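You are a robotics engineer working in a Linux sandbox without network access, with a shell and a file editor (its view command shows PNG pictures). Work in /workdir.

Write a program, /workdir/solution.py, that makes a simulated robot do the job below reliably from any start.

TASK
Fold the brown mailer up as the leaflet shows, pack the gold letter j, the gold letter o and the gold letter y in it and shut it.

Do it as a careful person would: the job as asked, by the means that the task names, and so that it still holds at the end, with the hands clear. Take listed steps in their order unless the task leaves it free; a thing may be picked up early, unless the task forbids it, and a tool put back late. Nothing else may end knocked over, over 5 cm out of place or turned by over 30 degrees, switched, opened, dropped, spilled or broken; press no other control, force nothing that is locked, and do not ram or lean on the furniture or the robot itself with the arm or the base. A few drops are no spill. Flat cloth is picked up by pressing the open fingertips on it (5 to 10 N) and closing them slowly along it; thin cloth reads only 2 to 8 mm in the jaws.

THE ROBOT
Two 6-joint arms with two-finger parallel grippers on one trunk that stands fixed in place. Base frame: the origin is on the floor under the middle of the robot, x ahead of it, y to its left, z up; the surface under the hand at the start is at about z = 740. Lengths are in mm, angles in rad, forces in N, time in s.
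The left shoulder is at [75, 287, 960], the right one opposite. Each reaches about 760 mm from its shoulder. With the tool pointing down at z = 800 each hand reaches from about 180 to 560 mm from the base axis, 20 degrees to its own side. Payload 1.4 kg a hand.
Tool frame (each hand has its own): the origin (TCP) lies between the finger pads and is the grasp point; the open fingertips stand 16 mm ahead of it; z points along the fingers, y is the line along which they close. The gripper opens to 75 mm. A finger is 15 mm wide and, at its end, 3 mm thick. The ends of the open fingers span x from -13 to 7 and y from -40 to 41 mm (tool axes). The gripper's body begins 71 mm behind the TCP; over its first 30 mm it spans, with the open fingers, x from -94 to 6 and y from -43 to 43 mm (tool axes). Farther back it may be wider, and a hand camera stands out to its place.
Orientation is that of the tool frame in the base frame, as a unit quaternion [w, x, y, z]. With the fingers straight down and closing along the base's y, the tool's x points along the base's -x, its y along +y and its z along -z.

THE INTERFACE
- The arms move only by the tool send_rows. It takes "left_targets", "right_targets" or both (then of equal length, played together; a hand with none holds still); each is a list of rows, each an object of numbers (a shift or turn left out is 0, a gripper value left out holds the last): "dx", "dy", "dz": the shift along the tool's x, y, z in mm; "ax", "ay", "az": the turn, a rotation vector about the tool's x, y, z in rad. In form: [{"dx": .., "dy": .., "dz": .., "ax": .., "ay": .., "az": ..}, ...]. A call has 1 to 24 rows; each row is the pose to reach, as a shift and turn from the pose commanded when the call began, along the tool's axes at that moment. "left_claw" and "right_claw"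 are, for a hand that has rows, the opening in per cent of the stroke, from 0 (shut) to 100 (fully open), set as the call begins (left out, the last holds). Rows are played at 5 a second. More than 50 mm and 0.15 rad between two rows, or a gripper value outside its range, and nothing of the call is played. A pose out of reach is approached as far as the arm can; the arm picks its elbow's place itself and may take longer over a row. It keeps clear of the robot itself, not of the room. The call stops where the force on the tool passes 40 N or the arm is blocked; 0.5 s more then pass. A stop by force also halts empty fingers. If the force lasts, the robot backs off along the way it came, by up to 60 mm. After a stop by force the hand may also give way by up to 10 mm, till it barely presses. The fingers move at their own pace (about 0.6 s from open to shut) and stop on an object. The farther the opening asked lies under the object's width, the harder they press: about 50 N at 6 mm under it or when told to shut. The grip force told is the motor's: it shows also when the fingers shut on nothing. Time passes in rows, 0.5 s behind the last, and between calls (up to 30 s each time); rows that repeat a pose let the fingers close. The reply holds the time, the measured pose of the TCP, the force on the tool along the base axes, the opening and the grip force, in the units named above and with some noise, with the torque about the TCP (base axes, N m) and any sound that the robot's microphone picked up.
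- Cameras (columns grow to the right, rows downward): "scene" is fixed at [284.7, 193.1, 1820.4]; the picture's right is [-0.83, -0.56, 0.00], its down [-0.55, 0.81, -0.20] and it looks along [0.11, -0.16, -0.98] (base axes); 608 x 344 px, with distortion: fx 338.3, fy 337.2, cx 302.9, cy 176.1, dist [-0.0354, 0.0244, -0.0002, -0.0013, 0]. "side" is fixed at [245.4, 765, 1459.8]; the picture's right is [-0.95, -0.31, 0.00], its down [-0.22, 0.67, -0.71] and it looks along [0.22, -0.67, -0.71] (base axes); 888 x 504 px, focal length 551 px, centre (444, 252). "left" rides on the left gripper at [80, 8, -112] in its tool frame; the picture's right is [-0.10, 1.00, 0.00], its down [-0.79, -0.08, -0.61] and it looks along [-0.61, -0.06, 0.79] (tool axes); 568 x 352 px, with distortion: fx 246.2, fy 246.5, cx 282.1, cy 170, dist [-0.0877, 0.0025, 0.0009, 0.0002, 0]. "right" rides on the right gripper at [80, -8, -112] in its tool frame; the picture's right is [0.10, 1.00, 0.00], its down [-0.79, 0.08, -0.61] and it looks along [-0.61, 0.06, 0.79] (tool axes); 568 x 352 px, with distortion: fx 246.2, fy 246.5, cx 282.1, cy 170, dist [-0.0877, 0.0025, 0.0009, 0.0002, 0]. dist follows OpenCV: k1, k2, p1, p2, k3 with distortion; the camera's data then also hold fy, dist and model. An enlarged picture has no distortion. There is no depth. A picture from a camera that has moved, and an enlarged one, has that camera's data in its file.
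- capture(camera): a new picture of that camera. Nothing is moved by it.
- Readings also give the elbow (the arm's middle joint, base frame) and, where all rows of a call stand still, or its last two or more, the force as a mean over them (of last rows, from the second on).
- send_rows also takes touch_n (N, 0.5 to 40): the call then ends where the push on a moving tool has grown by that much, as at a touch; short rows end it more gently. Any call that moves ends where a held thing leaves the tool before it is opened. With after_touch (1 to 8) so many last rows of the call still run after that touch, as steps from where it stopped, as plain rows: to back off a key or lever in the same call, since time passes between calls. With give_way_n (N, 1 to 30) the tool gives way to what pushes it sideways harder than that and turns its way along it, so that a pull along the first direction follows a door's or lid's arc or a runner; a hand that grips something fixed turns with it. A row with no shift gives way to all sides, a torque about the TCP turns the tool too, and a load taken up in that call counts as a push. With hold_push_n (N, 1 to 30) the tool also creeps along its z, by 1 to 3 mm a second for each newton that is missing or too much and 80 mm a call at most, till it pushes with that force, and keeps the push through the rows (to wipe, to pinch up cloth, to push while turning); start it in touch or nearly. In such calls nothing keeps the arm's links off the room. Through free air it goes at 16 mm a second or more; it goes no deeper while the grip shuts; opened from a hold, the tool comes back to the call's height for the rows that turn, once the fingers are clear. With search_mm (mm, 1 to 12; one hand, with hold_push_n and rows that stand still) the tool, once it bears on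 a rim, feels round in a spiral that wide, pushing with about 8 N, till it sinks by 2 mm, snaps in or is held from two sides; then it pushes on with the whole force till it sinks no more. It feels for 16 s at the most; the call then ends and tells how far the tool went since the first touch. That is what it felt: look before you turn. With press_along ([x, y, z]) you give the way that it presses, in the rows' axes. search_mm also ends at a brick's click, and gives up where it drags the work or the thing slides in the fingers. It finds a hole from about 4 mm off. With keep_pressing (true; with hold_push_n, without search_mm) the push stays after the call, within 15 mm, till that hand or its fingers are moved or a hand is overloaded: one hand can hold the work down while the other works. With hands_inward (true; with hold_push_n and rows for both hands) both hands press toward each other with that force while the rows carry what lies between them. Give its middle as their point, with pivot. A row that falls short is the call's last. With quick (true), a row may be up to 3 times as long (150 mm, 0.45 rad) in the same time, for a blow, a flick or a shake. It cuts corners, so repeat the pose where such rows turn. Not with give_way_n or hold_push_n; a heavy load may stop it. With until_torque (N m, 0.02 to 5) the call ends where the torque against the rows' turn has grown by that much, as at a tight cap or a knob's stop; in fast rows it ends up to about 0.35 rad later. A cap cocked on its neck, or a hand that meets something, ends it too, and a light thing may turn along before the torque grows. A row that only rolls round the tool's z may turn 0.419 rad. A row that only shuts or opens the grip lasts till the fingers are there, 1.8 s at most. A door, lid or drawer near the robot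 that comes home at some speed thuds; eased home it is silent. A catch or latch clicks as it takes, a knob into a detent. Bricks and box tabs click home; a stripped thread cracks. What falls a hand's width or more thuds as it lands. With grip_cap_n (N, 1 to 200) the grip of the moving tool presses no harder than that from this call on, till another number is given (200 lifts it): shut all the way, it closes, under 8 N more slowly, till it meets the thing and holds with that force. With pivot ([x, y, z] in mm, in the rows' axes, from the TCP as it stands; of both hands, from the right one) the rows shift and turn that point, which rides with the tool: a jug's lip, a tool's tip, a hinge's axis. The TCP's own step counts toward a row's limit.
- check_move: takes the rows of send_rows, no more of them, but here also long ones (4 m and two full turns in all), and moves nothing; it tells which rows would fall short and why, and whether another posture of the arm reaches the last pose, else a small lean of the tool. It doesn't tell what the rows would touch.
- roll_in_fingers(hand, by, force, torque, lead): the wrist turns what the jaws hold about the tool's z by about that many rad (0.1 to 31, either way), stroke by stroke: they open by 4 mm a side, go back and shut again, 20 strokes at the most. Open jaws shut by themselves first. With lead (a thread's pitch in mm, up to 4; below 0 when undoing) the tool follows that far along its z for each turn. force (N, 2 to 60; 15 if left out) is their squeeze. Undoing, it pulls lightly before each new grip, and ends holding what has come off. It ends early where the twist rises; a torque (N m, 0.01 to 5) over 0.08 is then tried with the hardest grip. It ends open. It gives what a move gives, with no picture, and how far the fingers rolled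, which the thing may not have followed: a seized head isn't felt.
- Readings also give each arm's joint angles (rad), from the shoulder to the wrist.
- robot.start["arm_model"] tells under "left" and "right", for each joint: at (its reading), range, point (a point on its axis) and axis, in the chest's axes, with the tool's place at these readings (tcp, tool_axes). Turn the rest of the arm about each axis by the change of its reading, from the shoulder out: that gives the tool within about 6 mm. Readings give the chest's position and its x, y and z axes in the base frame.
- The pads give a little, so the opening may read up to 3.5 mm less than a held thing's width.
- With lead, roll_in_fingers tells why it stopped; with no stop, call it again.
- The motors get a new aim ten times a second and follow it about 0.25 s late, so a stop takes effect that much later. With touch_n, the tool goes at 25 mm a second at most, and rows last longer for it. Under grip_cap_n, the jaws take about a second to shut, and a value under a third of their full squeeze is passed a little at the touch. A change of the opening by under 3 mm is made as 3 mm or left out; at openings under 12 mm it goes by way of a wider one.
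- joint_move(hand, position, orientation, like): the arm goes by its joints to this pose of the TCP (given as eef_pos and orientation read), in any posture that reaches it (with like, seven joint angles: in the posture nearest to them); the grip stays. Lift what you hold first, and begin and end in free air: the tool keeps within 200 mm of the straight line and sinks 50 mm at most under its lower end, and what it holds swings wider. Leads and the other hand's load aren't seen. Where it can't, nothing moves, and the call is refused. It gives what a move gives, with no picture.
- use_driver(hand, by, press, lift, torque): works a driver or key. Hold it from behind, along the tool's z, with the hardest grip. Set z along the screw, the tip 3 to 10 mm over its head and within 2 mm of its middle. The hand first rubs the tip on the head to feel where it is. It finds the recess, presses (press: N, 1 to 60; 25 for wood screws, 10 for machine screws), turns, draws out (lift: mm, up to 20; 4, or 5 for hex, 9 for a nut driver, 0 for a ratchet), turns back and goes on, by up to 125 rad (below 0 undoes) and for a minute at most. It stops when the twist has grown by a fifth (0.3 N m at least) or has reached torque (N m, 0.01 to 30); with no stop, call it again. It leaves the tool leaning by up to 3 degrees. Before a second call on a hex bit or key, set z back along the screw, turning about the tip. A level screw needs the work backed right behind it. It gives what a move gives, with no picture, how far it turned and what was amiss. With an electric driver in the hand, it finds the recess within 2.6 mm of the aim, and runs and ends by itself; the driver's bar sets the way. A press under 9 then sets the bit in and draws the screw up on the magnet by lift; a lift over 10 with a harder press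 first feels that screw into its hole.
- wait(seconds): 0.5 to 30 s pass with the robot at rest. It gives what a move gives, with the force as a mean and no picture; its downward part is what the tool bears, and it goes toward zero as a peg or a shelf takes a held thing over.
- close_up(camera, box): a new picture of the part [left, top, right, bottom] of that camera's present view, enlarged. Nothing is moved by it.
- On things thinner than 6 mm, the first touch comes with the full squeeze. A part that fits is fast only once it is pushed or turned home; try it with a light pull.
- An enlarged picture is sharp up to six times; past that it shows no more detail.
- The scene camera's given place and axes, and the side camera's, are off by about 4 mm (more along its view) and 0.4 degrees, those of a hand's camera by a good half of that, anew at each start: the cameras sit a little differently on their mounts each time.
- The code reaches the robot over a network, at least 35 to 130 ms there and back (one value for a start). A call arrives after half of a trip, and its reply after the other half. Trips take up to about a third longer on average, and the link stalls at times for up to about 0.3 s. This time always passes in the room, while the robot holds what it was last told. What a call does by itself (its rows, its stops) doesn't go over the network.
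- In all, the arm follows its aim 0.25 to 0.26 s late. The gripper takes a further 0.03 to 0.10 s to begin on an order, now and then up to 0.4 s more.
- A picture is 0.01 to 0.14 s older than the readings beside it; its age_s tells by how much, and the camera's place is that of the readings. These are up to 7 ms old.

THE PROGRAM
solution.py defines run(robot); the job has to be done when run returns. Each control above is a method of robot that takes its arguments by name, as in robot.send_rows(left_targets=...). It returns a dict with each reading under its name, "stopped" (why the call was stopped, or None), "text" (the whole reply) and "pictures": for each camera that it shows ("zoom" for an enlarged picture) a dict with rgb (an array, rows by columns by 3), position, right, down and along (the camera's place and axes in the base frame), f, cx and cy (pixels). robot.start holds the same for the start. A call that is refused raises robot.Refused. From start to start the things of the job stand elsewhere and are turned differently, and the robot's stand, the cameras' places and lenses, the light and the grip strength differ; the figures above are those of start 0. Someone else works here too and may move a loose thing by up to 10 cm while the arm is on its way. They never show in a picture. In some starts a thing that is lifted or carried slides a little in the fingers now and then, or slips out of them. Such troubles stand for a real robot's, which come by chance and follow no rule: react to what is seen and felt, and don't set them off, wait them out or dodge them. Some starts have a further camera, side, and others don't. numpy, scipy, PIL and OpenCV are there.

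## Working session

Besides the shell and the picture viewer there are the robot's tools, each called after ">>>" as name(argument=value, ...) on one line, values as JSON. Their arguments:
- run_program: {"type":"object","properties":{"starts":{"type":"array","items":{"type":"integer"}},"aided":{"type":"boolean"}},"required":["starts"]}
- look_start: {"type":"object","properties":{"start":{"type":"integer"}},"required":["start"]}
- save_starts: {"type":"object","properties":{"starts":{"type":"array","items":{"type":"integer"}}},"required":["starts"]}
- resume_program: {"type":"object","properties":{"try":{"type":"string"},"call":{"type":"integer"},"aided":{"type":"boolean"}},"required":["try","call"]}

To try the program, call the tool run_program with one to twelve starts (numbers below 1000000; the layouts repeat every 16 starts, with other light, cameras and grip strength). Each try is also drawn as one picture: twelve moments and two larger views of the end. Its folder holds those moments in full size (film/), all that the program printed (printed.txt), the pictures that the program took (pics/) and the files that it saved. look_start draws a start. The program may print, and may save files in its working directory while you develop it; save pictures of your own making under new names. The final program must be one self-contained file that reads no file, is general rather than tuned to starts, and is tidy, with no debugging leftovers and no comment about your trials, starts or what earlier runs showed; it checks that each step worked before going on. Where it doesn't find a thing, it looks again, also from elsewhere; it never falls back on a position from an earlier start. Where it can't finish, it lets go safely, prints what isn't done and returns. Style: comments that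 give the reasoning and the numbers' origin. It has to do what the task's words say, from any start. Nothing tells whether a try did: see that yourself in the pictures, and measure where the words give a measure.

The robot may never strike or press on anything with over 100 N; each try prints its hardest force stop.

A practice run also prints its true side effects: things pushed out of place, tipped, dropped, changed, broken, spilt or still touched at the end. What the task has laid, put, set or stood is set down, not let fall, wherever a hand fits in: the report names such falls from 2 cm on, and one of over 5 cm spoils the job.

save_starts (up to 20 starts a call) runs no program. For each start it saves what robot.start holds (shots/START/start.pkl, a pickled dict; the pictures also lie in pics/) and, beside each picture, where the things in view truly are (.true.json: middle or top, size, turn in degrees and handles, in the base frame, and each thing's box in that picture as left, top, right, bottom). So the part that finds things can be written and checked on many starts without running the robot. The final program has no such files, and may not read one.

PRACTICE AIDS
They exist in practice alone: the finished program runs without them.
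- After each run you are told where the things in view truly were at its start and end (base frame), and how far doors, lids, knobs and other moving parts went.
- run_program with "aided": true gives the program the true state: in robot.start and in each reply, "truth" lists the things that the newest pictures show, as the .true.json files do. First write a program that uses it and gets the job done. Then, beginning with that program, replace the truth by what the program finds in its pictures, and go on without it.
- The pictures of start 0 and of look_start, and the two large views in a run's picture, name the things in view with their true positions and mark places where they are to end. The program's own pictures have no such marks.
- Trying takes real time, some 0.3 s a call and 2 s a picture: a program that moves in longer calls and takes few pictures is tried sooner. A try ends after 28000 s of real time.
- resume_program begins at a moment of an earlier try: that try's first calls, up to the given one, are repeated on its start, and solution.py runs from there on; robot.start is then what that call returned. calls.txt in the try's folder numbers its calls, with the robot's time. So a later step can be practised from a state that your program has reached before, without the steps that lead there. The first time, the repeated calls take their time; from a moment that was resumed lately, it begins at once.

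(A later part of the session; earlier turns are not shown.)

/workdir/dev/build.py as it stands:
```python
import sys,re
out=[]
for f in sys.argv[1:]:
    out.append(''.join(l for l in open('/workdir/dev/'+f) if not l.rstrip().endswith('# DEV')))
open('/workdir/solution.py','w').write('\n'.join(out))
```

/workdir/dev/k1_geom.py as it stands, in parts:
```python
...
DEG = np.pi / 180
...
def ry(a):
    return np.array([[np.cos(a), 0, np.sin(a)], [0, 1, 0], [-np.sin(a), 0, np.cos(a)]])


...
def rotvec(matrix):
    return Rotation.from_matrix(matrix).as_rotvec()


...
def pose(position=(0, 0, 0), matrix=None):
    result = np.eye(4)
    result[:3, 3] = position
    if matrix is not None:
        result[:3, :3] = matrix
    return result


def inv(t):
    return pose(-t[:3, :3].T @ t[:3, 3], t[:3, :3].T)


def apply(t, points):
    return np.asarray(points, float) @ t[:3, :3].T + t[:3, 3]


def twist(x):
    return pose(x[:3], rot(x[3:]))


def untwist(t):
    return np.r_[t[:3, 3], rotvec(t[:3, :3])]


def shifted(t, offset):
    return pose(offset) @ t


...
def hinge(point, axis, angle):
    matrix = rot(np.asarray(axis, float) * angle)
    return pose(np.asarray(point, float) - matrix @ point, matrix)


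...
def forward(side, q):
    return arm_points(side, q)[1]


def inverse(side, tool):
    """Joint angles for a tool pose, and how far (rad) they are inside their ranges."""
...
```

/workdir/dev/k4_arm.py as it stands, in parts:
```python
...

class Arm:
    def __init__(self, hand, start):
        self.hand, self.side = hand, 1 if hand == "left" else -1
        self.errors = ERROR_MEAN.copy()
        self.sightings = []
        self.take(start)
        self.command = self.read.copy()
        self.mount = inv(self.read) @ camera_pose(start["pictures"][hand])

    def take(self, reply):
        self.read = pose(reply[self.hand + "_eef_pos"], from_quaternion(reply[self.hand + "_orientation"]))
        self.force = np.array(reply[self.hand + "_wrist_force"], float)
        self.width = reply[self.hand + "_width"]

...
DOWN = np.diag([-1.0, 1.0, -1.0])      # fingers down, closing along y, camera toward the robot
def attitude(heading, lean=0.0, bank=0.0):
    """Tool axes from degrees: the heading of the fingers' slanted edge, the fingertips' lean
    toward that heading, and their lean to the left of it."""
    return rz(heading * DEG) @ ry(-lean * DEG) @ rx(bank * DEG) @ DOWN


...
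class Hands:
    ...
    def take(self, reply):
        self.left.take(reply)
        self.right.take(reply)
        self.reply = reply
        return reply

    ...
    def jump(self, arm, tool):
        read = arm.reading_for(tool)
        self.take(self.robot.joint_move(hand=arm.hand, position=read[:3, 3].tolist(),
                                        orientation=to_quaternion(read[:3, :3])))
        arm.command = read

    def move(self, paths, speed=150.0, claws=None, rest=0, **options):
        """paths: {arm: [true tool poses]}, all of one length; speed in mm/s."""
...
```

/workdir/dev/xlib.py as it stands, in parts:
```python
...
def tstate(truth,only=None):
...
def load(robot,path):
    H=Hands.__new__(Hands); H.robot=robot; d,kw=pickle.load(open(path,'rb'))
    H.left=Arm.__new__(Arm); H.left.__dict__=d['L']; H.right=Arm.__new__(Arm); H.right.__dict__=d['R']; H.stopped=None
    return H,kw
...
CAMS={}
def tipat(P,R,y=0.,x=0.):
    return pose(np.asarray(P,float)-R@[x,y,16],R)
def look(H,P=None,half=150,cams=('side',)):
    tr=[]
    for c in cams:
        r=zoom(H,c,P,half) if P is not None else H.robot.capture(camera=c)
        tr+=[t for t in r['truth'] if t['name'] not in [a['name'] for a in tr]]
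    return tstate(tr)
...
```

```bash
cd /workdir/dev; head -6 ../runs/013_start10/printed.txt; cat > x3.py <<'E'
from xlib import *  # DEV
def run(robot):
    H,kw=load(robot,'/workdir/runs/005_start10/cal.pkl'); box=kw['box']; CAMS.update(kw['cams'])
    L,Rr=H.left,H.right
    def go(T,sp=40,claw=None,only='box F Li Lt Lo',tag='',**o):
        H.move({L:[box@T]},speed=sp,claws=None if claw is None else {L:claw},**o)
        e=untwist((inv(box)@L.tool)@inv(T)); t=inv(box)@L.tool
        print(tag,'e',apply(t,[0,0,16])-apply(T,[0,0,16]),'F',box[:3,:3].T@L.force,'w',L.width,H.reply['left_grasp_force'],H.stopped or '',tstate(H.reply['truth'],only))
    def straddle(C,ax,T0,only,top=50,P=22,cap=7.5):
        H.jump(L,box@shifted(T0,[0,0,80])); H.move({L:[box@shifted(T0,[0,0,10])]},claws={L:75})
        out=np.cross(ax,[0,0,-1.])
        out=-out if out@C<0 else out
        H.move({L:[box@shifted(T0,out*3+[0,0,z]) for z in (6,0)]},speed=40)
        go(shifted(T0,out*-3+[0,0,0]),only=only,tag='in')
        go(shifted(T0,[0,0,-P]),only=only,tag='press'); look(H,apply(box,C+out*37),60)
        go(shifted(T0,[0,0,-P]),claw=0,grip_cap_n=cap,rest=4,only=only,tag='grip'); look(H,apply(box,C+out*37),60)
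        for a in (15,25,35,top):
            go(shifted(hinge(C,ax,a*DEG)@T0,[0,0,-P]),only=only,tag=a)
            if a<30: look(H,apply(box,C+out*37),60)
        T=hinge(C,ax,top*DEG)@T0
        H.move({L:[box@shifted(T,[0,0,3])]})
        go(shifted(T,[0,0,3]),claw=75,grip_cap_n=200,only=only,tag='open');  go(T@pose([0,0,-30]),only=only,tag='away'); H.move({L:[box@shifted(T0,[0,0,110])]})
    C=np.array([-61.5,45,1.5]); ax=np.array([0,1.,0])
    straddle(C,ax,tipat([-136,45,0.],attitude(-90,15,2.3),-37.5),'box F')
    straddle(np.array([0,180.1,1.5]),np.array([1.,0,0]),tipat([0,252.5,0.],attitude(0,12,-2.3),37.5),'box Li Lt Lo',cap=10)
E
python3 build.py k1_geom.py k2_model.py k3_vision.py k4_arm.py xlib.py x3.py; python3 dry.py 10 ../runs/005_start10/cal.pkl
```

```text
above err [ 0.3 -1.6  1.9] [-0.  -0.  -0.1] F [-2.  -0.4  1.9] w 75.1 0.1  box[358, 60, 741] y8 t0 Li=0 Lo=0 Lt=0
down err [ 1.1 -1.7  4.2] [-0.1 -0.3 -0.1] F [ 0.  -0.6  6.2] w 74.7 0.1  box[358, 60, 741] y8 t0 Li=0 Lo=-0 Lt=-0
in err [0.6 1.9 3.8] [ 0.2 -0.2 -0.3] F [-1.   2.6  5. ] w 74.7 0.1  box[358, 60, 742] y8 t0 Li=0 Lo=-0 Lt=-0
press err [ 0.6  0.3 13.2] [ 0.2 -0.2 -0.3] F [-4.1  0.1 18.9] w 74.7 0.0  box[358, 60, 742] y8 t0 Li=0 Lo=-0 Lt=-0
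grip err [ 0.7  0.4 13.2] [ 0.2  0.2 -0.1] F [-2.9  0.7 19.1] w 73.3 6.7  box[358, 60, 742] y8 t0 Li=0 Lo=-0 Lt=-0
4 err [ 0.8  0.8 12.8] [-0.5  0.1 -0. ] F [-2.9  4.3 18. ] w 72.9 6.4  box[358, 60, 742] y8 t0 Li=3 Lo=-0 Lt=-0dry ok
```

>>> resume_program(try="runs/005_start10", call=38, aided=true)

```text
start 10: the program ran to its end; ended at 83 s after 36 calls; force stops 0; side effects: none; picture: runs/014_start10/film.png
truly, at the start (base frame, mm): brown mailer middle [358.0, 60.0, 741.0], turned -82.0 degrees; gold letter j middle [638.0, -323.0, 757.0], turned -109.0 degrees; brown mailer inside top [362.0, 60.0, 743.0], turned -82.0 degrees; gold letter o middle [554.0, -295.0, 757.0], turned -109.0 degrees; gold letter y middle [471.0, -267.0, 757.0], turned -109.0 degrees; brown mailer front wall middle [260.0, 46.0, 741.0], turned to 0.0 degrees (shut 90.0, open 0.0); brown mailer right front ear middle [278.0, -75.0, 741.0], turned to 0.0 degrees (shut 90.0, open 0.0); brown mailer right outer wall middle [376.0, -75.0, 741.0], turned to 0.0 degrees (shut 90.0, open 0.0); brown mailer left front ear middle [245.0, 168.0, 741.0], turned to -0.0 degrees (shut 90.0, open 0.0); brown mailer right wall top middle [382.0, -116.0, 741.0], turned to 0.0 degrees (shut 90.0, open 0.0); brown mailer left outer wall middle [340.0, 194.0, 741.0], turned to 0.0 degrees (shut 90.0, open 0.0); brown mailer back wall middle [456.0, 73.0, 741.0], turned to -0.0 degrees (shut 90.0, open 0.0); brown mailer right back ear middle [471.0, -49.0, 741.0], turned to 0.0 degrees (shut 90.0, open 0.0); brown mailer right inner wall middle [387.0, -156.0, 741.0], turned to 0.0 degrees (shut 90.0, open 0.0); brown mailer left wall top middle [335.0, 235.0, 741.0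], turned to 0.0 degrees (shut 90.0, open 0.0); brown mailer left back ear middle [439.0, 194.0, 741.0], turned to 0.0 degrees (shut 90.0, open 0.0)
truly, at the end (base frame, mm): brown mailer middle [348.0, 63.0, 742.0], turned -86.0 degrees; gold letter j middle [638.0, -323.0, 757.0], turned -109.0 degrees; brown mailer inside top [352.0, 63.0, 743.0], turned -86.0 degrees; gold letter o middle [554.0, -295.0, 757.0], turned -109.0 degrees; gold letter y middle [471.0, -267.0, 757.0], turned -109.0 degrees; brown mailer left inner wall middle [332.0, 277.0, 755.0], turned to 20.9 degrees (shut 90.0, open 0.0); brown mailer left wall top middle [335.0, 239.0, 742.0], turned to -0.3 degrees (shut 90.0, open 0.0); brown mailer left outer wall middle [338.0, 199.0, 742.0], turned to 0.0 degrees (shut 90.0, open 0.0); brown mailer left front ear middle [244.0, 178.0, 756.0], turned to 0.0 degrees (shut 90.0, open 0.0); brown mailer left back ear middle [436.0, 193.0, 742.0], turned to 0.0 degrees (shut 90.0, open 0.0); brown mailer front wall middle [253.0, 56.0, 756.0], turned to 23.1 degrees (shut 90.0, open 0.0); brown mailer left lid wing middle [535.0, 193.0, 742.0], turned to 0.0 degrees (shut 90.0, open 0.0); brown mailer back wall middle [447.0, 71.0, 742.0], turned to -0.0 degrees (shut 90.0, open 0.0); brown mailer lid middle [544.0, 78.0, 742.0], turned to 0.0 degrees (shut 90.0, open 0.0); brown mailer right front ear middle [263.0, -66.0, 756.0], turned to 0.0 degrees (shut 90.0, open 0.0); brown mailer right outer wall middle [358.0, -73.0, 742.0], turned to 0.0 degrees (shut 90.0, open 0.0)
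truly, parts that move: brown mailer front wall turns from 90 (shut) to 0 (open) degrees: 0 at the start, 0 to 53.4 on the way, 23.1 at the end; brown mailer right front ear turns from 90 (shut) to 0 (open) degrees: 0 at the start, 0 to 0 on the way, 0 at the end; brown mailer right outer wall turns from 90 (shut) to 0 (open) degrees: 0 at the start, 0 to 0.1 on the way, 0 at the end; brown mailer left front ear turns from 90 (shut) to 0 (open) degrees: -0 at the start, -0 to -0 on the way, 0 at the end; brown mailer right wall top turns from 90 (shut) to 0 (open) degrees: 0 at the start, 0 to 0 on the way, -0 at the end; brown mailer left outer wall turns from 90 (shut) to 0 (open) degrees: 0 at the start, -0.1 to 0.1 on the way, 0 at the end; brown mailer back wall turns from 90 (shut) to 0 (open) degrees: -0 at the start, -0.1 to -0 on the way, -0 at the end; brown mailer right back ear turns from 90 (shut) to 0 (open) degrees: 0 at the start, 0 to 0 on the way, -0 at the end
in e [-3.2  0.9  3. ] F [-3.6  2.3  5. ] w 74.7 0.1  box[358, 60, 742] y8 t0 F=0
press e [-0.8  0.7 21.3] F [-8.6  6.4 29.7] w 74.4 0.1  box[358, 60, 742] y8 t0 F=0
grip e [ 0.7  0.1 21.8] F [-8.6  4.6 29.3] w 72.5 6.1  box[359, 59, 742] y8 t0 F=0
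15 e [ 1.4 -0.1 23. ] F [-4.5  2.7 21.8] w 72.5 6.5  box[359, 59, 741] y8 t0 F=15
25 e [ 2.1 -0.3 24. ] F [-2.7  3.1 18. ] w 72.2 3.6  box[359, 59, 741] y8 t0 F=26
35 e [ 1.4 -0.7 25.6] F [ 0.1  1.7 15.1] w 68.1 15.8  box[359, 59, 741] y8 t0 F=37
50 e [ 0.7 -0.9 29.2] F [ 1.5  1.8 10.4] w 63.3 11.8  box[359, 59, 741] y8 t0 F=53
open e [ 1.8 -1.3  3.6] F [ 1.8 -0.6  1.5] w 75.1 0.2  box[359, 59, 742] y8 t0 F=23
away e [-0.3 -1.5  0.5] F [ 3.5 -1.7 -0.8] w 75.1 0.0  box[359, 59, 742] y8 t0 F=23
in e [-0.2  4.6  3. ] F [-0.1  3.5  5.7] w 74.7 0.1  box[359, 59, 742] y8 t0 Li=0 Lo=-0 Lt=-0
press e [-0.9  1.9 22.6] F [-5.6  2.4 32.6] w 74.7 0.1  box[359, 59, 742] y8 t0 Li=0 Lo=-0 Lt=-0
grip e [-0.4  2.1 23. ] F [-4.9  2.6 31.6] w 72.9 7.8  box[359, 60, 742] y8 t0 Li=0 Lo=-0 Lt=-0
15 e [ 0.  1. 24.] F [-3.7  2.7 26.7] w 71.4 10.7  box[359, 60, 742] y8 t0 Li=14 Lo=-0 Lt=0
25 e [ 0.2  1.3 24.5] F [-2.9 -0.7 22.6] w 71.0 9.4  box[359, 60, 742] y8 t0 Li=25 Lo=-0 Lt=1
35 e [ 1.2  1.3 25.9] F [-3.1 -1.5 17.6] w 70.3 5.6  box[356, 61, 742] y7 t0 Li=36 Lo=-0 Lt=1
50 e [ 2.2  2.9 26.1] F [-2.2 -2.  12.8] w 69.2 6.1  box[348, 63, 742] y4 t0 Li=51 Lo=-0 Lt=2
open e [-1.2  4.   4.8] F [-0.3  0.7  0.3] w 74.7 0.0  box[348, 63, 742] y4 t0 Li=21 Lo=0 Lt=-0
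away e [-0.4  2.3 -1.2] F [-0.8  0.7 -0.2] w 74.7 0.1  box[348, 63, 742] y4 t0 Li=21 Lo=0 Lt=-0
```

```bash
cd /workdir/dev
cat >> xlib.py <<'E'
LOG=[]
def log(H):
    for a in (H.left,H.right):
        LOG.append((a.side,a.command.copy(),a.read.copy(),a.force.copy(),np.array(H.reply[a.hand+'_ft_torque'])))
def dump(): pickle.dump(LOG,open('log.pkl','wb'))
E
cat > x3.py <<'E'
from xlib import *  # DEV
def run(robot):
    H,kw=load(robot,'/workdir/runs/005_start10/cal.pkl'); box=kw['box']; CAMS.update(kw['cams'])
    L,Rr=H.left,H.right
    rng=np.random.default_rng(0)
    for A,P,R in ((L,[330,400,740],attitude(0)),(L,[330,400,740],attitude(-60,10,-35)),(L,[480,400,740],attitude(0,40)),(L,[480,400,740],attitude(-70,0,40)),(Rr,[330,-330,740],attitude(20,10,20))):
        T=tipat(P,R)
        H.jump(A,shifted(T,[0,0,80])); H.move({A:[shifted(T,[0,0,5])]},claws={A:0})
        for z in (-5,-12,-18,-10,-16): H.move({A:[shifted(T,[0,0,z])]},speed=50,rest=2); log(H)
        for k in range(8):
            H.move({A:[shifted(T@twist(np.r_[0,0,0,rng.normal(size=3)*.05]),[*rng.normal(size=2)*6,-15])]},speed=50,rest=2); log(H)
        H.move({A:[shifted(T,[0,0,100])]})
    H.jump(Rr,pose([200,-520,1000],DOWN))
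    dump()
    def go(T,sp=40,claw=None,only='box F',tag='',**o):
        H.move({L:[box@T]},speed=sp,claws=None if claw is None else {L:claw},**o); log(H)
        e=untwist((inv(box)@L.tool)@inv(T)); t=inv(box)@L.tool
        print(tag,'e',apply(t,[0,0,16])-apply(T,[0,0,16]),'%.0f'%np.degrees(e[4]),'F',box[:3,:3].T@L.force,'T %.2f'%(box[:3,1]@H.reply['left_ft_torque']),'w',L.width,H.reply['left_grasp_force'],H.stopped or '',tstate(H.reply['truth'],only))
    C=np.array([-61.5,35,1.5]); ax=np.array([0,1.,0]); R=attitude(-90,15,2.3)
    T0=tipat([-136,35,0.],R,-37.5); P=22
    H.jump(L,box@shifted(T0,[0,0,80])); H.move({L:[box@shifted(T0,[0,0,10])]},claws={L:75})
    H.move({L:[box@shifted(T0,d) for d in ([-3,0,6],[-3,0,0],[3,0,0],[0,0,-P])]},speed=40)
    go(shifted(T0,[0,0,-P]),claw=0,grip_cap_n=7.5,rest=4,tag='grip')
    H.move({L:[box@shifted(hinge(C,ax,a*DEG)@T0,[0,0,-P]) for a in (15,30,45)]},speed=60)
    go(shifted(hinge(C,ax,52*DEG)@T0,[0,0,-P]),tag=52)
    go(shifted(hinge(C,ax,20*DEG)@T0,[0,0,3]),sp=80,tag='back')
    def at(phi,w,dz,du=3): return shifted(hinge(C,ax,phi*DEG)@tipat([-61.5+du,35,3],attitude(-90,15,0),w/2),[0,0,dz])
    go(at(0,75,4),claw=75,grip_cap_n=200,tag='open',sp=80)
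    go(at(0,72,-10),tag='press')
    go(at(0,69,-10),claw=0,grip_cap_n=12,rest=4,tag='grip')
    w=L.width
    go(at(25,w,-12),sp=80,tag=25); go(at(50,L.width,-15),sp=80,tag=50)
    go(at(20,L.width,3),sp=80,tag='back')
    go(at(0,75,4),claw=75,grip_cap_n=200,tag='open',sp=80)
    for w in (50,35,20,8): go(at(0,w,-3),claw=w,grip_cap_n=25,rest=2,tag='w%d'%w)
    go(at(0,3,-3),claw=0,rest=2,tag='shut')
    for a in (15,30,40,50): go(at(a,3,0),sp=80,tag=a)
    look(H,apply(box,C+[0,0,30]),130)
    go(at(20,3,0),sp=80,tag=20)
    go(at(20,3,5),claw=40,tag='open',rest=3)
    go(at(20,3,5)@pose([0,0,-90]),tag='away',sp=150)
    H.take(robot.wait(seconds=30)); print(tstate(H.reply['truth'],'box F'))
    dump()
E
python3 build.py k1_geom.py k2_model.py k3_vision.py k4_arm.py xlib.py x3.py; python3 dry.py 10 ../runs/005_start10/cal.pkl
```

```text
!! REACH left call 16 margin 0.03 beam 146 hands 855 [0.3 0.8 1.4 1.5 0.2 1.5] [336. 405. 833.] [527, 414]
!! REACH left call 31 margin -0.03 beam 152 hands 851 [0.3 0.8 1.4 1.6 0.2 1.5] [336. 405. 853.] [531, 443]
dry ok
```

>>> resume_program(try="runs/005_start10", call=38, aided=true)

```text
start 10: the program ran to its end; ended at 214 s after 109 calls; force stops 2, the hardest at 40 N; side effects: none; picture: runs/015_start10/film.png
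truly, at the start (base frame, mm): brown mailer middle [358.0, 60.0, 741.0], turned -82.0 degrees; gold letter j middle [638.0, -323.0, 757.0], turned -109.0 degrees; brown mailer inside top [362.0, 60.0, 743.0], turned -82.0 degrees; gold letter o middle [554.0, -295.0, 757.0], turned -109.0 degrees; gold letter y middle [471.0, -267.0, 757.0], turned -109.0 degrees; brown mailer front wall middle [260.0, 46.0, 741.0], turned to 0.0 degrees (shut 90.0, open 0.0); brown mailer right front ear middle [278.0, -75.0, 741.0], turned to 0.0 degrees (shut 90.0, open 0.0); brown mailer right outer wall middle [376.0, -75.0, 741.0], turned to 0.0 degrees (shut 90.0, open 0.0); brown mailer left front ear middle [245.0, 168.0, 741.0], turned to -0.0 degrees (shut 90.0, open 0.0); brown mailer right wall top middle [382.0, -116.0, 741.0], turned to 0.0 degrees (shut 90.0, open 0.0); brown mailer left outer wall middle [340.0, 194.0, 741.0], turned to 0.0 degrees (shut 90.0, open 0.0); brown mailer back wall middle [456.0, 73.0, 741.0], turned to -0.0 degrees (shut 90.0, open 0.0); brown mailer right back ear middle [471.0, -49.0, 741.0], turned to 0.0 degrees (shut 90.0, open 0.0); brown mailer right inner wall middle [387.0, -156.0, 741.0], turned to 0.0 degrees (shut 90.0, open 0.0); brown mailer left wall top middle [335.0, 235.0, 741.0], turned to 0.0 degrees (shut 90.0, open 0.0); brown mailer left back ear middle [439.0, 194.0, 741.0], turned to 0.0 degrees (shut 90.0, open 0.0)
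truly, at the end (base frame, mm): brown mailer middle [382.0, 70.0, 741.0], turned -86.0 degrees; gold letter j middle [638.0, -323.0, 757.0], turned -109.0 degrees; brown mailer inside top [386.0, 70.0, 743.0], turned -86.0 degrees; gold letter o middle [554.0, -295.0, 757.0], turned -109.0 degrees; gold letter y middle [471.0, -267.0, 757.0], turned -109.0 degrees; brown mailer front wall middle [305.0, 65.0, 775.0], turned to 65.3 degrees (shut 90.0, open 0.0); brown mailer left front ear middle [296.0, 187.0, 774.0], turned to -0.1 degrees (shut 90.0, open 0.0); brown mailer left outer wall middle [372.0, 206.0, 742.0], turned to 0.1 degrees (shut 90.0, open 0.0); brown mailer left wall top middle [369.0, 246.0, 742.0], turned to -0.1 degrees (shut 90.0, open 0.0); brown mailer right front ear middle [314.0, -58.0, 774.0], turned to -0.0 degrees (shut 90.0, open 0.0); brown mailer back wall middle [480.0, 77.0, 741.0], turned to -0.0 degrees (shut 90.0, open 0.0); brown mailer left back ear middle [470.0, 199.0, 742.0], turned to 0.6 degrees (shut 90.0, open 0.0); brown mailer left inner wall middle [366.0, 287.0, 742.0], turned to -0.1 degrees (shut 90.0, open 0.0); brown mailer right outer wall middle [391.0, -66.0, 742.0], turned to 0.1 degrees (shut 90.0, open 0.0); brown mailer right back ear middle [488.0, -45.0, 742.0], turned to 0.2 degrees (shut 90.0, open 0.0); brown mailer right wall top middle [394.0, -106.0, 742.0], turned to -0.1 degrees (shut 90.0, open 0.0)
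truly, parts that move: brown mailer front wall turns from 90 (shut) to 0 (open) degrees: 0 at the start, 0 to 122.1 on the way, 65.3 at the end; brown mailer right front ear turns from 90 (shut) to 0 (open) degrees: 0 at the start, 0 to 0 on the way, -0 at the end; brown mailer right outer wall turns from 90 (shut) to 0 (open) degrees: 0 at the start, 0 to 0.7 on the way, 0.1 at the end; brown mailer left front ear turns from 90 (shut) to 0 (open) degrees: -0 at the start, -0.1 to -0 on the way, -0.1 at the end; brown mailer right wall top turns from 90 (shut) to 0 (open) degrees: 0 at the start, -0.2 to 0 on the way, -0.1 at the end; brown mailer left outer wall turns from 90 (shut) to 0 (open) degrees: 0 at the start, 0 to 0.9 on the way, 0.1 at the end; brown mailer back wall turns from 90 (shut) to 0 (open) degrees: -0 at the start, -0.2 to 12.4 on the way, -0 at the end; brown mailer right back ear turns from 90 (shut) to 0 (open) degrees: 0 at the start, 0 to 0.2 on the way, 0.2 at the end
grip e [ 1.2 -1.9 22.5] -1 F [-7.3  4.3 26.9] T -0.74 w 72.5 7.9  box[359, 59, 742] y8 t0 F=0
52 e [ 1.5 -2.4 27.1] 0 F [ 1.2  1.1 11.6] T -0.49 w 68.1 10.0  box[359, 59, 741] y8 t0 F=54
back e [-2.8 -2.7  5.4] 1 F [ 0.2  0.1 -0.2] T -0.03 w 55.5 1.7  box[362, 60, 742] y8 t0 F=23
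open e [ 0.4 -0.6  0.6] 0 F [ 1.1 -1.5 -0.4] T 0.02 w 75.1 0.1  box[363, 60, 742] y8 t0 F=20
press e [ 0.6 -1.2 12. ] -0 F [-2.1  2.6 11.5] T -0.41 w 74.7 0.0  box[363, 60, 742] y8 t0 F=20
grip e [ 2.  -1.2 11.9] -1 F [-2.7  2.1 10.9] T -0.40 w 69.2 15.5  box[362, 60, 742] y8 t0 F=20
25 e [ 2.8 -1.6 16.9] -0 F [-0.6  0.1  9.8] T -0.42 w 66.6 11.4  box[362, 60, 741] y8 t0 F=46
50 e [ 0.1 -3.  27.7] 2 F [-0.   1.8 10.2] T -0.41 w 57.7 6.3  box[358, 61, 741] y10 t0 F=76
back e [-11.4  -4.7  15.3] 4 F [-0.1 -2.5  7.3] T -0.18 w 48.8 9.2  box[356, 61, 741] y11 t0 F=51
open e [ 0.2 -0.9  0.1] 1 F [ 1.1 -1.2  0.1] T 0.01 w 74.7 0.0  box[358, 62, 742] y10 t0 F=27
w50 e [ 4.2 -5.   7.4] -1 F [-2.   1.8  5.8] T -0.13 w 49.2 2.3  box[367, 59, 741] y10 t0 F=45
w35 e [ 5.3 -5.7  7.9] -1 F [-1.6 -0.5  5.2] T -0.15 w 34.8 1.7  box[367, 57, 741] y9 t0 F=59
w20 e [ 6.  -5.7  5.6] -1 F [-1.6  1.1  3.5] T -0.23 w 20.4 2.1  box[366, 57, 741] y9 t0 F=72
w8 e [ 5.4 -5.5  5.9] -1 F [-0.9  0.7  3.4] T -0.23 w 8.5 1.4  box[365, 57, 741] y9 t0 F=82
shut e [ 5.1 -5.2  6. ] -1 F [-1.3  0.9  3.8] T -0.15 w 2.2 25.7  box[364, 56, 741] y9 t0 F=88
15 e [ 5.7 -4.1  4.6] -2 F [-3.5  2.7  3.2] T -0.37 w 2.6 25.9  box[365, 56, 742] y8 t0 F=101
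30 e [ 6.4 -3.6  8.9] -2 F [-1.6  0.7  5.1] T -0.67 w 2.6 26.8  box[365, 56, 744] y8 t2 F=113
40 e [ 7.6 -3.9 17.5] -2 F [-2.8  1.3  9.1] T -1.13 w 3.0 27.5  box[365, 57, 748] y8 t6 F=119
50 e [10.4 -4.4 31.2] -2 F [-1.2  0.9 12.8] T -1.71 w 3.0 28.9  box[367, 57, 755] y8 t12 F=122
20 e [ 5.2 -3.7  5.5] -1 F [ 0.5 -0.9  1.8] T -0.18 w 2.6 25.7  box[364, 57, 743] y8 t1 F=108
open e [-6.3 -2.9  7. ] 2 F [-0.2 -0.7  3.8] T -0.01 w 40.3 0.2  box[367, 58, 741] y8 t0 F=80
away e [-2.9 -1.4 -1.8] 1 F [-0.5 -0.8 -0.4] T -0.02 w 40.3 0.1  box[382, 70, 741] y4 t0 F=65
box[382, 70, 741] y4 t0 F=65
```

```bash
cd /workdir/dev; grep -n -i "stop" ../runs/015_start10/calls.txt | cut -c1-200 | head; sed -n 40,44p ../runs/015_start10/calls.txt | cut -c1-200; cat > fitk.py <<'E'
import pickle
from k1_geom import *
np.set_printoptions(precision=2,suppress=True,linewidth=200)
LOG=pickle.load(open('../runs/015_start10/log.pkl','rb'))
def jac(side,q):
    T=forward(side,q); J=[]
    for k in range(6):
        d=np.zeros(6); d[k]=1e-5; U=forward(side,q+d)
        J.append(np.r_[(U[:3,3]-T[:3,3])/1000,rotvec(U[:3,:3]@T[:3,:3].T)]/1e-5)
    return np.array(J).T
X=[];Y=[]
for side,c,r,F,T in LOG:
    if np.linalg.norm(F)<3: continue
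    q=inverse(side,r)[0]; dq=q-inverse(side,c)[0]
    X.append(dq); Y.append(jac(side,q).T@np.r_[F,T])
X=np.array(X);Y=np.array(Y);print(len(X))
for k in range(6):
    p=np.polyfit(Y[:,k],X[:,k],1); print(k,'k %.1f off %.2f deg, res %.2f deg; torque range'%(1/p[0],np.degrees(p[1]),np.degrees(np.std(X[:,k]-np.polyval(p,Y[:,k])))),Y[:,k].min().round(2),Y[:,k].max().round(2))
E
python3 fitk.py
```

```text
40 36.8 s send_rows
41 38.0 s send_rows
42 39.1 s send_rows
43 40.3 s send_rows
44 41.4 s send_rows
80
0 k 91.2 off -0.03 deg, res 0.19 deg; torque range -2.92 0.83
1 k 92.9 off -0.53 deg, res 0.38 deg; torque range -6.09 -0.49
2 k 80.0 off -0.10 deg, res 0.28 deg; torque range -2.39 1.99
3 k 16.5 off 0.51 deg, res 1.22 deg; torque range -0.54 1.39
4 k 14.5 off -0.03 deg, res 0.65 deg; torque range -0.84 0.54
5 k 13.7 off 0.01 deg, res 0.36 deg; torque range -0.31 0.24
```

```bash
cd /workdir/dev; python3 - <<'E'
import pickle,numpy as np
np.set_printoptions(precision=1,suppress=True,linewidth=200)
LOG=pickle.load(open('../runs/015_start10/log.pkl','rb'))
for i,(s,c,r,F,T) in enumerate(LOG):
    if np.allclose(c,r) or np.linalg.norm(F)>28: print(i//2,s,r[:3,3]-c[:3,3],F)
E
python3 - <<'E'
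s=open('/workdir/dev/k4_arm.py').read()
s=s.replace('''class Arm:
''','''STIFFNESS = np.array([85.0, 85.0, 80.0, 12.0, 12.0, 11.0])      # N m / rad, from give against felt force


def pressed(side, tool, force, point):
    """The pose to command so that the soft arm, held at tool, pushes with force (N) at point."""
    q = inverse(side, tool)[0]
    here = forward(side, q)
    local = apply(inv(here), point)
    torques = np.array([(apply(forward(side, q + 1e-5 * step), local) - point) @ force / 1e-2 for step in np.eye(6)])
    return forward(side, q + torques / STIFFNESS) @ inv(here) @ tool


class Arm:
''')
open('/workdir/dev/k4_arm.py','w').write(s)
E
grep -n "" ../runs/014_start10/calls.txt | sed -n 54,62p
cat > x4.py <<'E'
from xlib import *  # DEV
def run(robot):
    H,kw=load(robot,'/workdir/runs/005_start10/cal.pkl'); box=kw['box']; CAMS.update(kw['cams'])
    L,Rr=H.left,H.right; B=box[:3,:3]
    W=lambda u,v,z: apply(box,[u,v,z])
    def go(T,sp=40,claw=None,only='box F',tag=None,**o):
        H.move({L:[box@t for t in T] if isinstance(T,list) else [box@T]},speed=sp,claws=None if claw is None else {L:claw},**o)
        if tag is not None: print(tag,'F',B.T@L.force,H.stopped or '',tstate(H.reply['truth'],only),'t%.0f'%H.reply['time_s'])
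    C=np.array([-61.5,35,1.5]); ax=np.array([0,1.,0]); R=attitude(-90,15,2.3)
    T0=tipat([-136,35,0.],R,-37.5); P=22
    H.jump(L,box@shifted(T0,[0,0,80])); H.move({L:[box@shifted(T0,[0,0,10])]},claws={L:75})
    go([shifted(T0,d) for d in ([-3,0,6],[-3,0,0],[3,0,0],[0,0,-P])])
    go(shifted(T0,[0,0,-P]),claw=0,grip_cap_n=7.5,rest=4)
    go([shifted(hinge(C,ax,a*DEG)@T0,[0,0,-P]) for a in (15,30,45,50)],sp=60,tag=50)
    T=hinge(C,ax,50*DEG)@T0
    go(shifted(T,[0,0,3])); go(shifted(T,[0,0,3]),claw=75,grip_cap_n=200,tag='open'); go(T@pose([0,0,-30]),tag='away'); go(shifted(T0,[-20,60,110]),sp=150,claw=0,tag='up')
    Rh=B@attitude(90,30)
    H.jump(Rr,tipat(W(10,0,80),Rh)); H.move({Rr:[tipat(W(10,0,8),Rh)]}); T=tipat(W(10,0,3),Rh)
    H.move({Rr:[pressed(-1,T,np.array([0,0,-14.]),W(10,0,3))]},speed=40); print('hold',Rr.force,apply(inv(box)@Rr.tool,[0,0,16]))
    def fin(a,r=58,back=4):
        Rl=ry(np.clip(a-65,-20,20)*DEG)@attitude(-90,40,0)
        return tipat(apply(hinge(C,ax,a*DEG),[-61.5-r,45,-back]),Rl)
    go([shifted(fin(0,90),[0,0,z]) for z in (80,12)],sp=100); go(fin(8,64),tag='under')
    last=8
    for a,hold in ((45,0),(60,0),(75,0),(90,0),(90,0),(90,10),(100,0),(100,30),(110,0)):
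        go([fin(x,64) for x in np.linspace(last,a,5)],sp=100,tag='push %d'%a)
        if hold: robot.wait(seconds=hold)
        last=max(a-62,8)
        go([fin(x,64) for x in np.linspace(a,last,5)],sp=100,tag='   free')
    for k in range(2): H.take(robot.wait(seconds=30)); print(tstate(H.reply['truth'],'box F'))
E
python3 build.py k1_geom.py k2_model.py k3_vision.py k4_arm.py xlib.py x4.py; python3 dry.py 10 ../runs/005_start10/cal.pkl
```

```text
41 1 [0. 0. 0.] [-1.  -0.6  0.3]
43 1 [ 1.   1.2 20.2] [-16.6  -8.3  23. ]
46 1 [0. 0. 0.] [ 0.1 -0.1 -0.3]
48 1 [ 1.2 -1.6 19.5] [-16.5 -10.5  21.4]
65 1 [ 2.1 -2.6 22.9] [-7.8  3.2 26.9]
54:54 55.1 s send_rows
55:55 56.6 s send_rows
56:56 58.6 s send_rows
57:57 59.9 s joint_move
58:58 61.0 s send_rows
59:59 62.0 s send_rows
60:60 62.8 s send_rows
61:61 63.9 s send_rows
62:62 64.0 s close_up!! REACH left call 12 margin 0.43 beam -3 hands 118 [-0.9 -0.3  2.6  0.3  0.1  0.6] [216. 121. 853.] [554, 538, 455]
!! REACH left call 13 margin 0.01 beam -58 hands 128 [-1.1  0.3  3.  -1.   0.   0.5] [198.  98. 756.] [554, 538, 455]
!! REACH left call 14 margin 0.04 beam -39 hands 115 [-0.9  0.3  3.  -1.   0.1  0.6] [217. 100. 754.] [557, 538, 455]
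!! REACH left call 15 margin 0.11 beam -18 hands 108 [-0.9  0.   2.9 -0.6  0.1  0.6] [235.  99. 793.] [560, 538, 455]
!! REACH left call 16 margin 0.04 beam -39 hands 115 [-0.9  0.3  3.  -1.   0.1  0.6] [217. 100. 754.] [557, 538, 455]
!! REACH left call 17 margin 0.22 beam 3 hands 93 [-0.7 -0.   2.8 -0.3  0.3  0.7] [245.  99. 801.] [560, 538, 455]
!! REACH left call 18 margin 0.04 beam -39 hands 115 [-0.9  0.3  3.  -1.   0.1  0.6] [217. 100. 754.] [557, 538, 455]
!! REACH left call 19 margin 0.24 beam 4 hands 91 [-0.7 -0.   2.8 -0.3  0.3  0.7] [246.  99. 801.] [560, 538, 455]
!! REACH left call 20 margin 0.04 beam -38 hands 114 [-0.9  0.3  3.  -0.9  0.1  0.6] [218. 100. 759.] [557, 538, 455]
!! REACH left call 21 margin 0.20 beam -0 hands 95 [-0.8 -0.   2.9 -0.4  0.3  0.7] [242.  99. 799.] [560, 538, 455]
!! REACH left call 22 margin 0.06 beam -32 hands 112 [-0.9  0.1  3.  -0.7  0.1  0.6] [224.  99. 776.] [557, 538, 455]
!! REACH left call 23 margin 0.20 beam -0 hands 95 [-0.8 -0.   2.9 -0.4  0.3  0.7] [242.  99. 799.] [560, 538, 455]
!! REACH left call 24 margin 0.06 beam -32 hands 112 [-0.9  0.1  3.  -0.7  0.1  0.6] [224.  99. 776.] [557, 538, 455]
!! REACH left call 26 margin 0.20 beam -0 hands 95 [-0.8 -0.   2.9 -0.4  0.3  0.7] [242.  99. 799.] [560, 538, 455]
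!! REACH left call 27 margin 0.06 beam -32 hands 112 [-0.9  0.1  3.  -0.7  0.1  0.6] [224.  99. 776.] [557, 538, 455]
!! REACH left call 28 margin 0.22 beam 2 hands 93 [-0.7 -0.   2.8 -0.3  0.3  0.7] [244.  99. 801.] [560, 538, 455]
!! REACH left call 29 margin 0.09 beam -24 hands 110 [-0.9  0.1  3.  -0.6  0.1  0.6] [230.  98. 786.] [557, 538, 455]
!! REACH left call 31 margin 0.22 beam 2 hands 93 [-0.7 -0.   2.8 -0.3  0.3  0.7] [244.  99. 801.] [560, 538, 455]
!! REACH left call 32 margin 0.09 beam -24 hands 110 [-0.9  0.1  3.  -0.6  0.1  0.6] [230.  98. 786.] [557, 538, 455]
!! REACH left call 33 margin 0.22 beam 2 hands 93 [-0.7 -0.   2.8 -0.3  0.3  0.7] [244.  99. 800.] [560, 538, 455]
dry ok
```

```bash
cd /workdir/dev; cat > x4.py <<'E'
from xlib import *  # DEV
def run(robot):
    H,kw=load(robot,'/workdir/runs/005_start10/cal.pkl'); box=kw['box']; CAMS.update(kw['cams'])
    L,Rr=H.left,H.right; B=box[:3,:3]
    W=lambda u,v,z: apply(box,[u,v,z])
    def go(T,sp=40,claw=None,only='Lbe',tag=None,**o):
        H.move({L:[box@t for t in T] if isinstance(T,list) else [box@T]},speed=sp,claws=None if claw is None else {L:claw},**o)
        if tag is not None: print(tag,'F',B.T@L.force,H.stopped or '',tstate(H.reply['truth'],only),'t%.0f'%H.reply['time_s'])
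    def pr(T,A,f): return inv(box)@pressed(1,box@T,np.array([0,0,-f]),apply(box,A))
    u=93; C=np.array([u,95,1.5]); A=np.array([u,76,3.]); ax=np.array([1.,0,0]); R=attitude(0,12,-2.3)
    T0=tipat([u,152.3,0.],R,37.5)
    H.jump(L,box@shifted(T0,[0,0,80])); H.move({L:[box@shifted(T0,[0,0,10])]},claws={L:75})
    go([shifted(T0,d) for d in ([0,3,6],[0,3,0],[0,-3,0])]+[pr(T0,A,18)],tag='press')
    go(pr(T0,A,18),claw=0,grip_cap_n=7.5,rest=4)
    go([pr(hinge(A,ax,a*DEG)@T0,A,18) for a in (10,20,30,40)],sp=60,tag=50,only='box Lbe')
    T=hinge(A,ax,40*DEG)@T0
    go(shifted(T,[0,0,3])); go(shifted(T,[0,0,3]),claw=75,grip_cap_n=200,tag='open'); go(T@pose([0,0,-30]),tag='away'); go(shifted(T0,[0,60,110]),sp=150,claw=0,tag='up')
    Rh=B@attitude(60,35)
    H.jump(Rr,tipat(W(u,0,80),Rh)); H.move({Rr:[tipat(W(u,0,8),Rh)]}); T=tipat(W(u,0,3),Rh)
    H.move({Rr:[pressed(-1,T,np.array([0,0,-14.]),W(u,0,3))]},speed=40); print('hold',Rr.force,apply(inv(box)@Rr.tool,[0,0,16]))
    def fin(a,r=48,back=4):
        Rl=attitude(0,12,np.clip(a-65,-45,25))
        return tipat(apply(hinge(C,ax,a*DEG),[u,95+r,-back]),Rl)
    go([shifted(fin(0,75),[0,0,z]) for z in (80,10)],sp=100); go(fin(10),tag='under')
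    last=10
    for a,hold in ((45,0),(60,0),(75,0),(90,0),(90,0),(90,10),(100,0),(100,30),(110,0),(120,0)):
        go([fin(x) for x in np.linspace(last,a,5)],sp=100,tag='push %d'%a)
        if hold: robot.wait(seconds=hold)
        last=max(a-72,10)
        go([fin(x) for x in np.linspace(a,last,5)],sp=100,tag='   free')
    for k in range(2): H.take(robot.wait(seconds=30)); print(tstate(H.reply['truth'],'box Lbe'))
E
python3 build.py k1_geom.py k2_model.py k3_vision.py k4_arm.py xlib.py x4.py; python3 dry.py 10 ../runs/005_start10/cal.pkl 2>&1 | head
```

```text
!! REACH left call 20 margin 0.49 beam 161 hands 8 [-0.5  0.9  1.3  1.1 -0.5 -0.7] [434. 164. 802.] [558, 538, 455]
!! REACH left call 21 margin 0.49 beam 161 hands 8 [-0.5  0.9  1.3  1.1 -0.5 -0.7] [434. 164. 802.] [561, 538, 455]
!! REACH left call 22 margin 0.49 beam 161 hands 8 [-0.5  0.9  1.3  1.1 -0.5 -0.7] [434. 164. 802.] [558, 538, 455]
!! REACH left call 23 margin 0.49 beam 161 hands 8 [-0.5  0.9  1.3  1.1 -0.5 -0.7] [434. 164. 802.] [561, 538, 455]
!! REACH left call 24 margin 0.49 beam 161 hands 8 [-0.5  0.9  1.3  1.1 -0.5 -0.7] [434. 164. 802.] [558, 538, 455]
!! REACH left call 26 margin 0.49 beam 161 hands 8 [-0.5  0.9  1.3  1.1 -0.5 -0.7] [434. 164. 802.] [561, 538, 455]
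!! REACH left call 27 margin 0.46 beam 162 hands 2 [-0.5  0.9  1.3  1.1 -0.5 -0.7] [435. 156. 802.] [558, 538, 455]
!! REACH left call 28 margin 0.46 beam 162 hands 2 [-0.5  0.9  1.3  1.1 -0.5 -0.7] [435. 156. 802.] [561, 538, 455]
!! REACH left call 29 margin 0.46 beam 162 hands 2 [-0.5  0.9  1.3  1.1 -0.5 -0.7] [435. 156. 802.] [558, 538, 455]
!! REACH left call 31 margin 0.46 beam 162 hands 2 [-0.5  0.9  1.3  1.1 -0.5 -0.7] [435. 156. 802.] [561, 538, 455]
```

>>> resume_program(try="runs/005_start10", call=38, aided=true)

```text
start 10: the program ran to its end; ended at 222 s after 38 calls; force stops 0; side effects: joy box back is still touched; picture: runs/016_start10/film.png
truly, at the start (base frame, mm): brown mailer middle [358.0, 60.0, 741.0], turned -82.0 degrees; gold letter j middle [638.0, -323.0, 757.0], turned -109.0 degrees; brown mailer inside top [362.0, 60.0, 743.0], turned -82.0 degrees; gold letter o middle [554.0, -295.0, 757.0], turned -109.0 degrees; gold letter y middle [471.0, -267.0, 757.0], turned -109.0 degrees; brown mailer front wall middle [260.0, 46.0, 741.0], turned to 0.0 degrees (shut 90.0, open 0.0); brown mailer right front ear middle [278.0, -75.0, 741.0], turned to 0.0 degrees (shut 90.0, open 0.0); brown mailer right outer wall middle [376.0, -75.0, 741.0], turned to 0.0 degrees (shut 90.0, open 0.0); brown mailer left front ear middle [245.0, 168.0, 741.0], turned to -0.0 degrees (shut 90.0, open 0.0); brown mailer right wall top middle [382.0, -116.0, 741.0], turned to 0.0 degrees (shut 90.0, open 0.0); brown mailer left outer wall middle [340.0, 194.0, 741.0], turned to 0.0 degrees (shut 90.0, open 0.0); brown mailer back wall middle [456.0, 73.0, 741.0], turned to -0.0 degrees (shut 90.0, open 0.0); brown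 mailer right back ear middle [471.0, -49.0, 741.0], turned to 0.0 degrees (shut 90.0, open 0.0); brown mailer right inner wall middle [387.0, -156.0, 741.0], turned to 0.0 degrees (shut 90.0, open 0.0); brown mailer left wall top middle [335.0, 235.0, 741.0], turned to 0.0 degrees (shut 90.0, open 0.0); brown mailer left back ear middle [439.0, 194.0, 741.0], turned to 0.0 degrees (shut 90.0, open 0.0)
truly, at the end (base frame, mm): brown mailer middle [359.0, 60.0, 742.0], turned -82.0 degrees; gold letter j middle [638.0, -323.0, 757.0], turned -109.0 degrees; brown mailer inside top [363.0, 60.0, 743.0], turned -82.0 degrees; gold letter o middle [554.0, -295.0, 757.0], turned -109.0 degrees; gold letter y middle [471.0, -267.0, 757.0], turned -109.0 degrees; brown mailer back wall middle [457.0, 73.0, 741.0], turned to -0.0 degrees (shut 90.0, open 0.0); brown mailer left back ear middle [440.0, 193.0, 751.0], turned to 20.6 degrees (shut 90.0, open 0.0); brown mailer lid middle [554.0, 86.0, 741.0], turned to 0.1 degrees (shut 90.0, open 0.0); brown mailer right back ear middle [472.0, -49.0, 742.0], turned to 0.2 degrees (shut 90.0, open 0.0); brown mailer left lid wing middle [538.0, 200.0, 742.0], turned to 0.2 degrees (shut 90.0, open 0.0); brown mailer left outer wall middle [341.0, 195.0, 742.0], turned to 0.0 degrees (shut 90.0, open 0.0); brown mailer left wall top middle [335.0, 235.0, 742.0], turned to -0.0 degrees (shut 90.0, open 0.0); brown mailer right lid wing middle [569.0, -28.0, 742.0], turned to 0.2 degrees (shut 90.0, open 0.0); brown mailer right outer wall middle [377.0, -75.0, 742.0], turned to 0.0 degrees (shut 90.0, open 0.0); brown mailer left inner wall middle [330.0, 275.0, 742.0], turned to -0.0 degrees (shut 90.0, open 0.0); brown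 mailer front wall middle [261.0, 47.0, 742.0], turned to -0.0 degrees (shut 90.0, open 0.0)
truly, parts that move: brown mailer front wall turns from 90 (shut) to 0 (open) degrees: 0 at the start, 0 to 0 on the way, -0 at the end; brown mailer right front ear turns from 90 (shut) to 0 (open) degrees: 0 at the start, 0 to 0 on the way, 0 at the end; brown mailer right outer wall turns from 90 (shut) to 0 (open) degrees: 0 at the start, 0 to 0 on the way, 0 at the end; brown mailer left front ear turns from 90 (shut) to 0 (open) degrees: -0 at the start, -0 to -0 on the way, 0 at the end; brown mailer right wall top turns from 90 (shut) to 0 (open) degrees: 0 at the start, 0 to 0 on the way, 0 at the end; brown mailer left outer wall turns from 90 (shut) to 0 (open) degrees: 0 at the start, 0 to 0.6 on the way, 0 at the end; brown mailer back wall turns from 90 (shut) to 0 (open) degrees: -0 at the start, -0 to 0.1 on the way, -0 at the end; brown mailer right back ear turns from 90 (shut) to 0 (open) degrees: 0 at the start, 0 to 0.2 on the way, 0.2 at the end
press F [ 0.2 -1.4 18.2]  Lbe=0 t40
50 F [ 1.4 -2.7 14.3]  box[358, 59, 742] y8 t0 Lbe=6 t49
open F [-0.2  0.3  1.4]  Lbe=6 t52
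away F [-1.   1.6 -0.9]  Lbe=6 t54
up F [ 0.8 -0.6 -0.1]  Lbe=6 t56
hold [-0.6 -0.6 16.2] [90.9  1.7  6.4]
under F [-0.6  5.   2.8]  Lbe=7 t66
push 45 F [ 0.5  2.6 -2.5]  Lbe=26 t68
   free F [-4.   1.7  2.8]  Lbe=7 t70
push 60 F [-0.2  2.7  0.1]  Lbe=46 t72
   free F [-0.6  0.7  1.7]  Lbe=18 t74
push 75 F [-1.7  1.5  1.3]  Lbe=72 t77
   free F [-2.  -1.   1.1]  Lbe=34 t80
push 90 F [-0.8  3.   1.3]  Lbe=36 t83
   free F [-0.3 -1.2  1.4]  Lbe=8 t86
push 90 F [-2.5  4.   0. ]  Lbe=22 t89
   free F [-2.2 -1.5  1.6]  Lbe=6 t92
push 90 F [-1.5  4.5  2.3]  Lbe=21 t96
   free F [-2.3 -0.2  0.5]  Lbe=8 t109
push 100 F [-2.8  6.8  2.3]  Lbe=20 t112
   free F [ 1.5 -1.2 -1.3]  Lbe=17 t115
push 100 F [-2.3  7.   1.4]  Lbe=20 t118
   free F [-0.4  0.3  0.9]  Lbe=18 t152
push 110 F [-3.   7.7  1.8]  Lbe=20 t155
   free F [-0.9  0.   0.8]  Lbe=20 t157
push 120 F [-2.   7.2  5.3] left hand out of reach, approached as far as the arm can: row 10 (row 10: the arm would meet the other arm; short by 3.0 mm and 0.0 rad) Lbe=21 t160
   free F [-0.5  6.7  3. ] left hand out of reach, approached as far as the arm can: row 1 (row 1: the arm would meet the other arm; short by 18.0 mm and 0.035 rad) Lbe=21 t161
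box[359, 60, 742] y8 t0 Lbe=21
box[359, 60, 742] y8 t0 Lbe=21
```

```bash
cd /workdir; ls runs/016_start10/film; python3 -c "
from PIL import Image
im=Image.open('runs/016_start10/film.png'); print(im.size)
import glob
for f in sorted(glob.glob('runs/016_start10/film/*'))[:2]: print(f,Image.open(f).size)"
```

```text
00_34s.png
01_47s.png
02_53s.png
03_64s.png
04_77s.png
05_83s.png
06_96s.png
07_106s.png
08_118s.png
09_157s.png
10_191s.png
11_222s.png
(1280, 1000)
runs/016_start10/film/00_34s.png (640, 400)
runs/016_start10/film/01_47s.png (640, 400)
```

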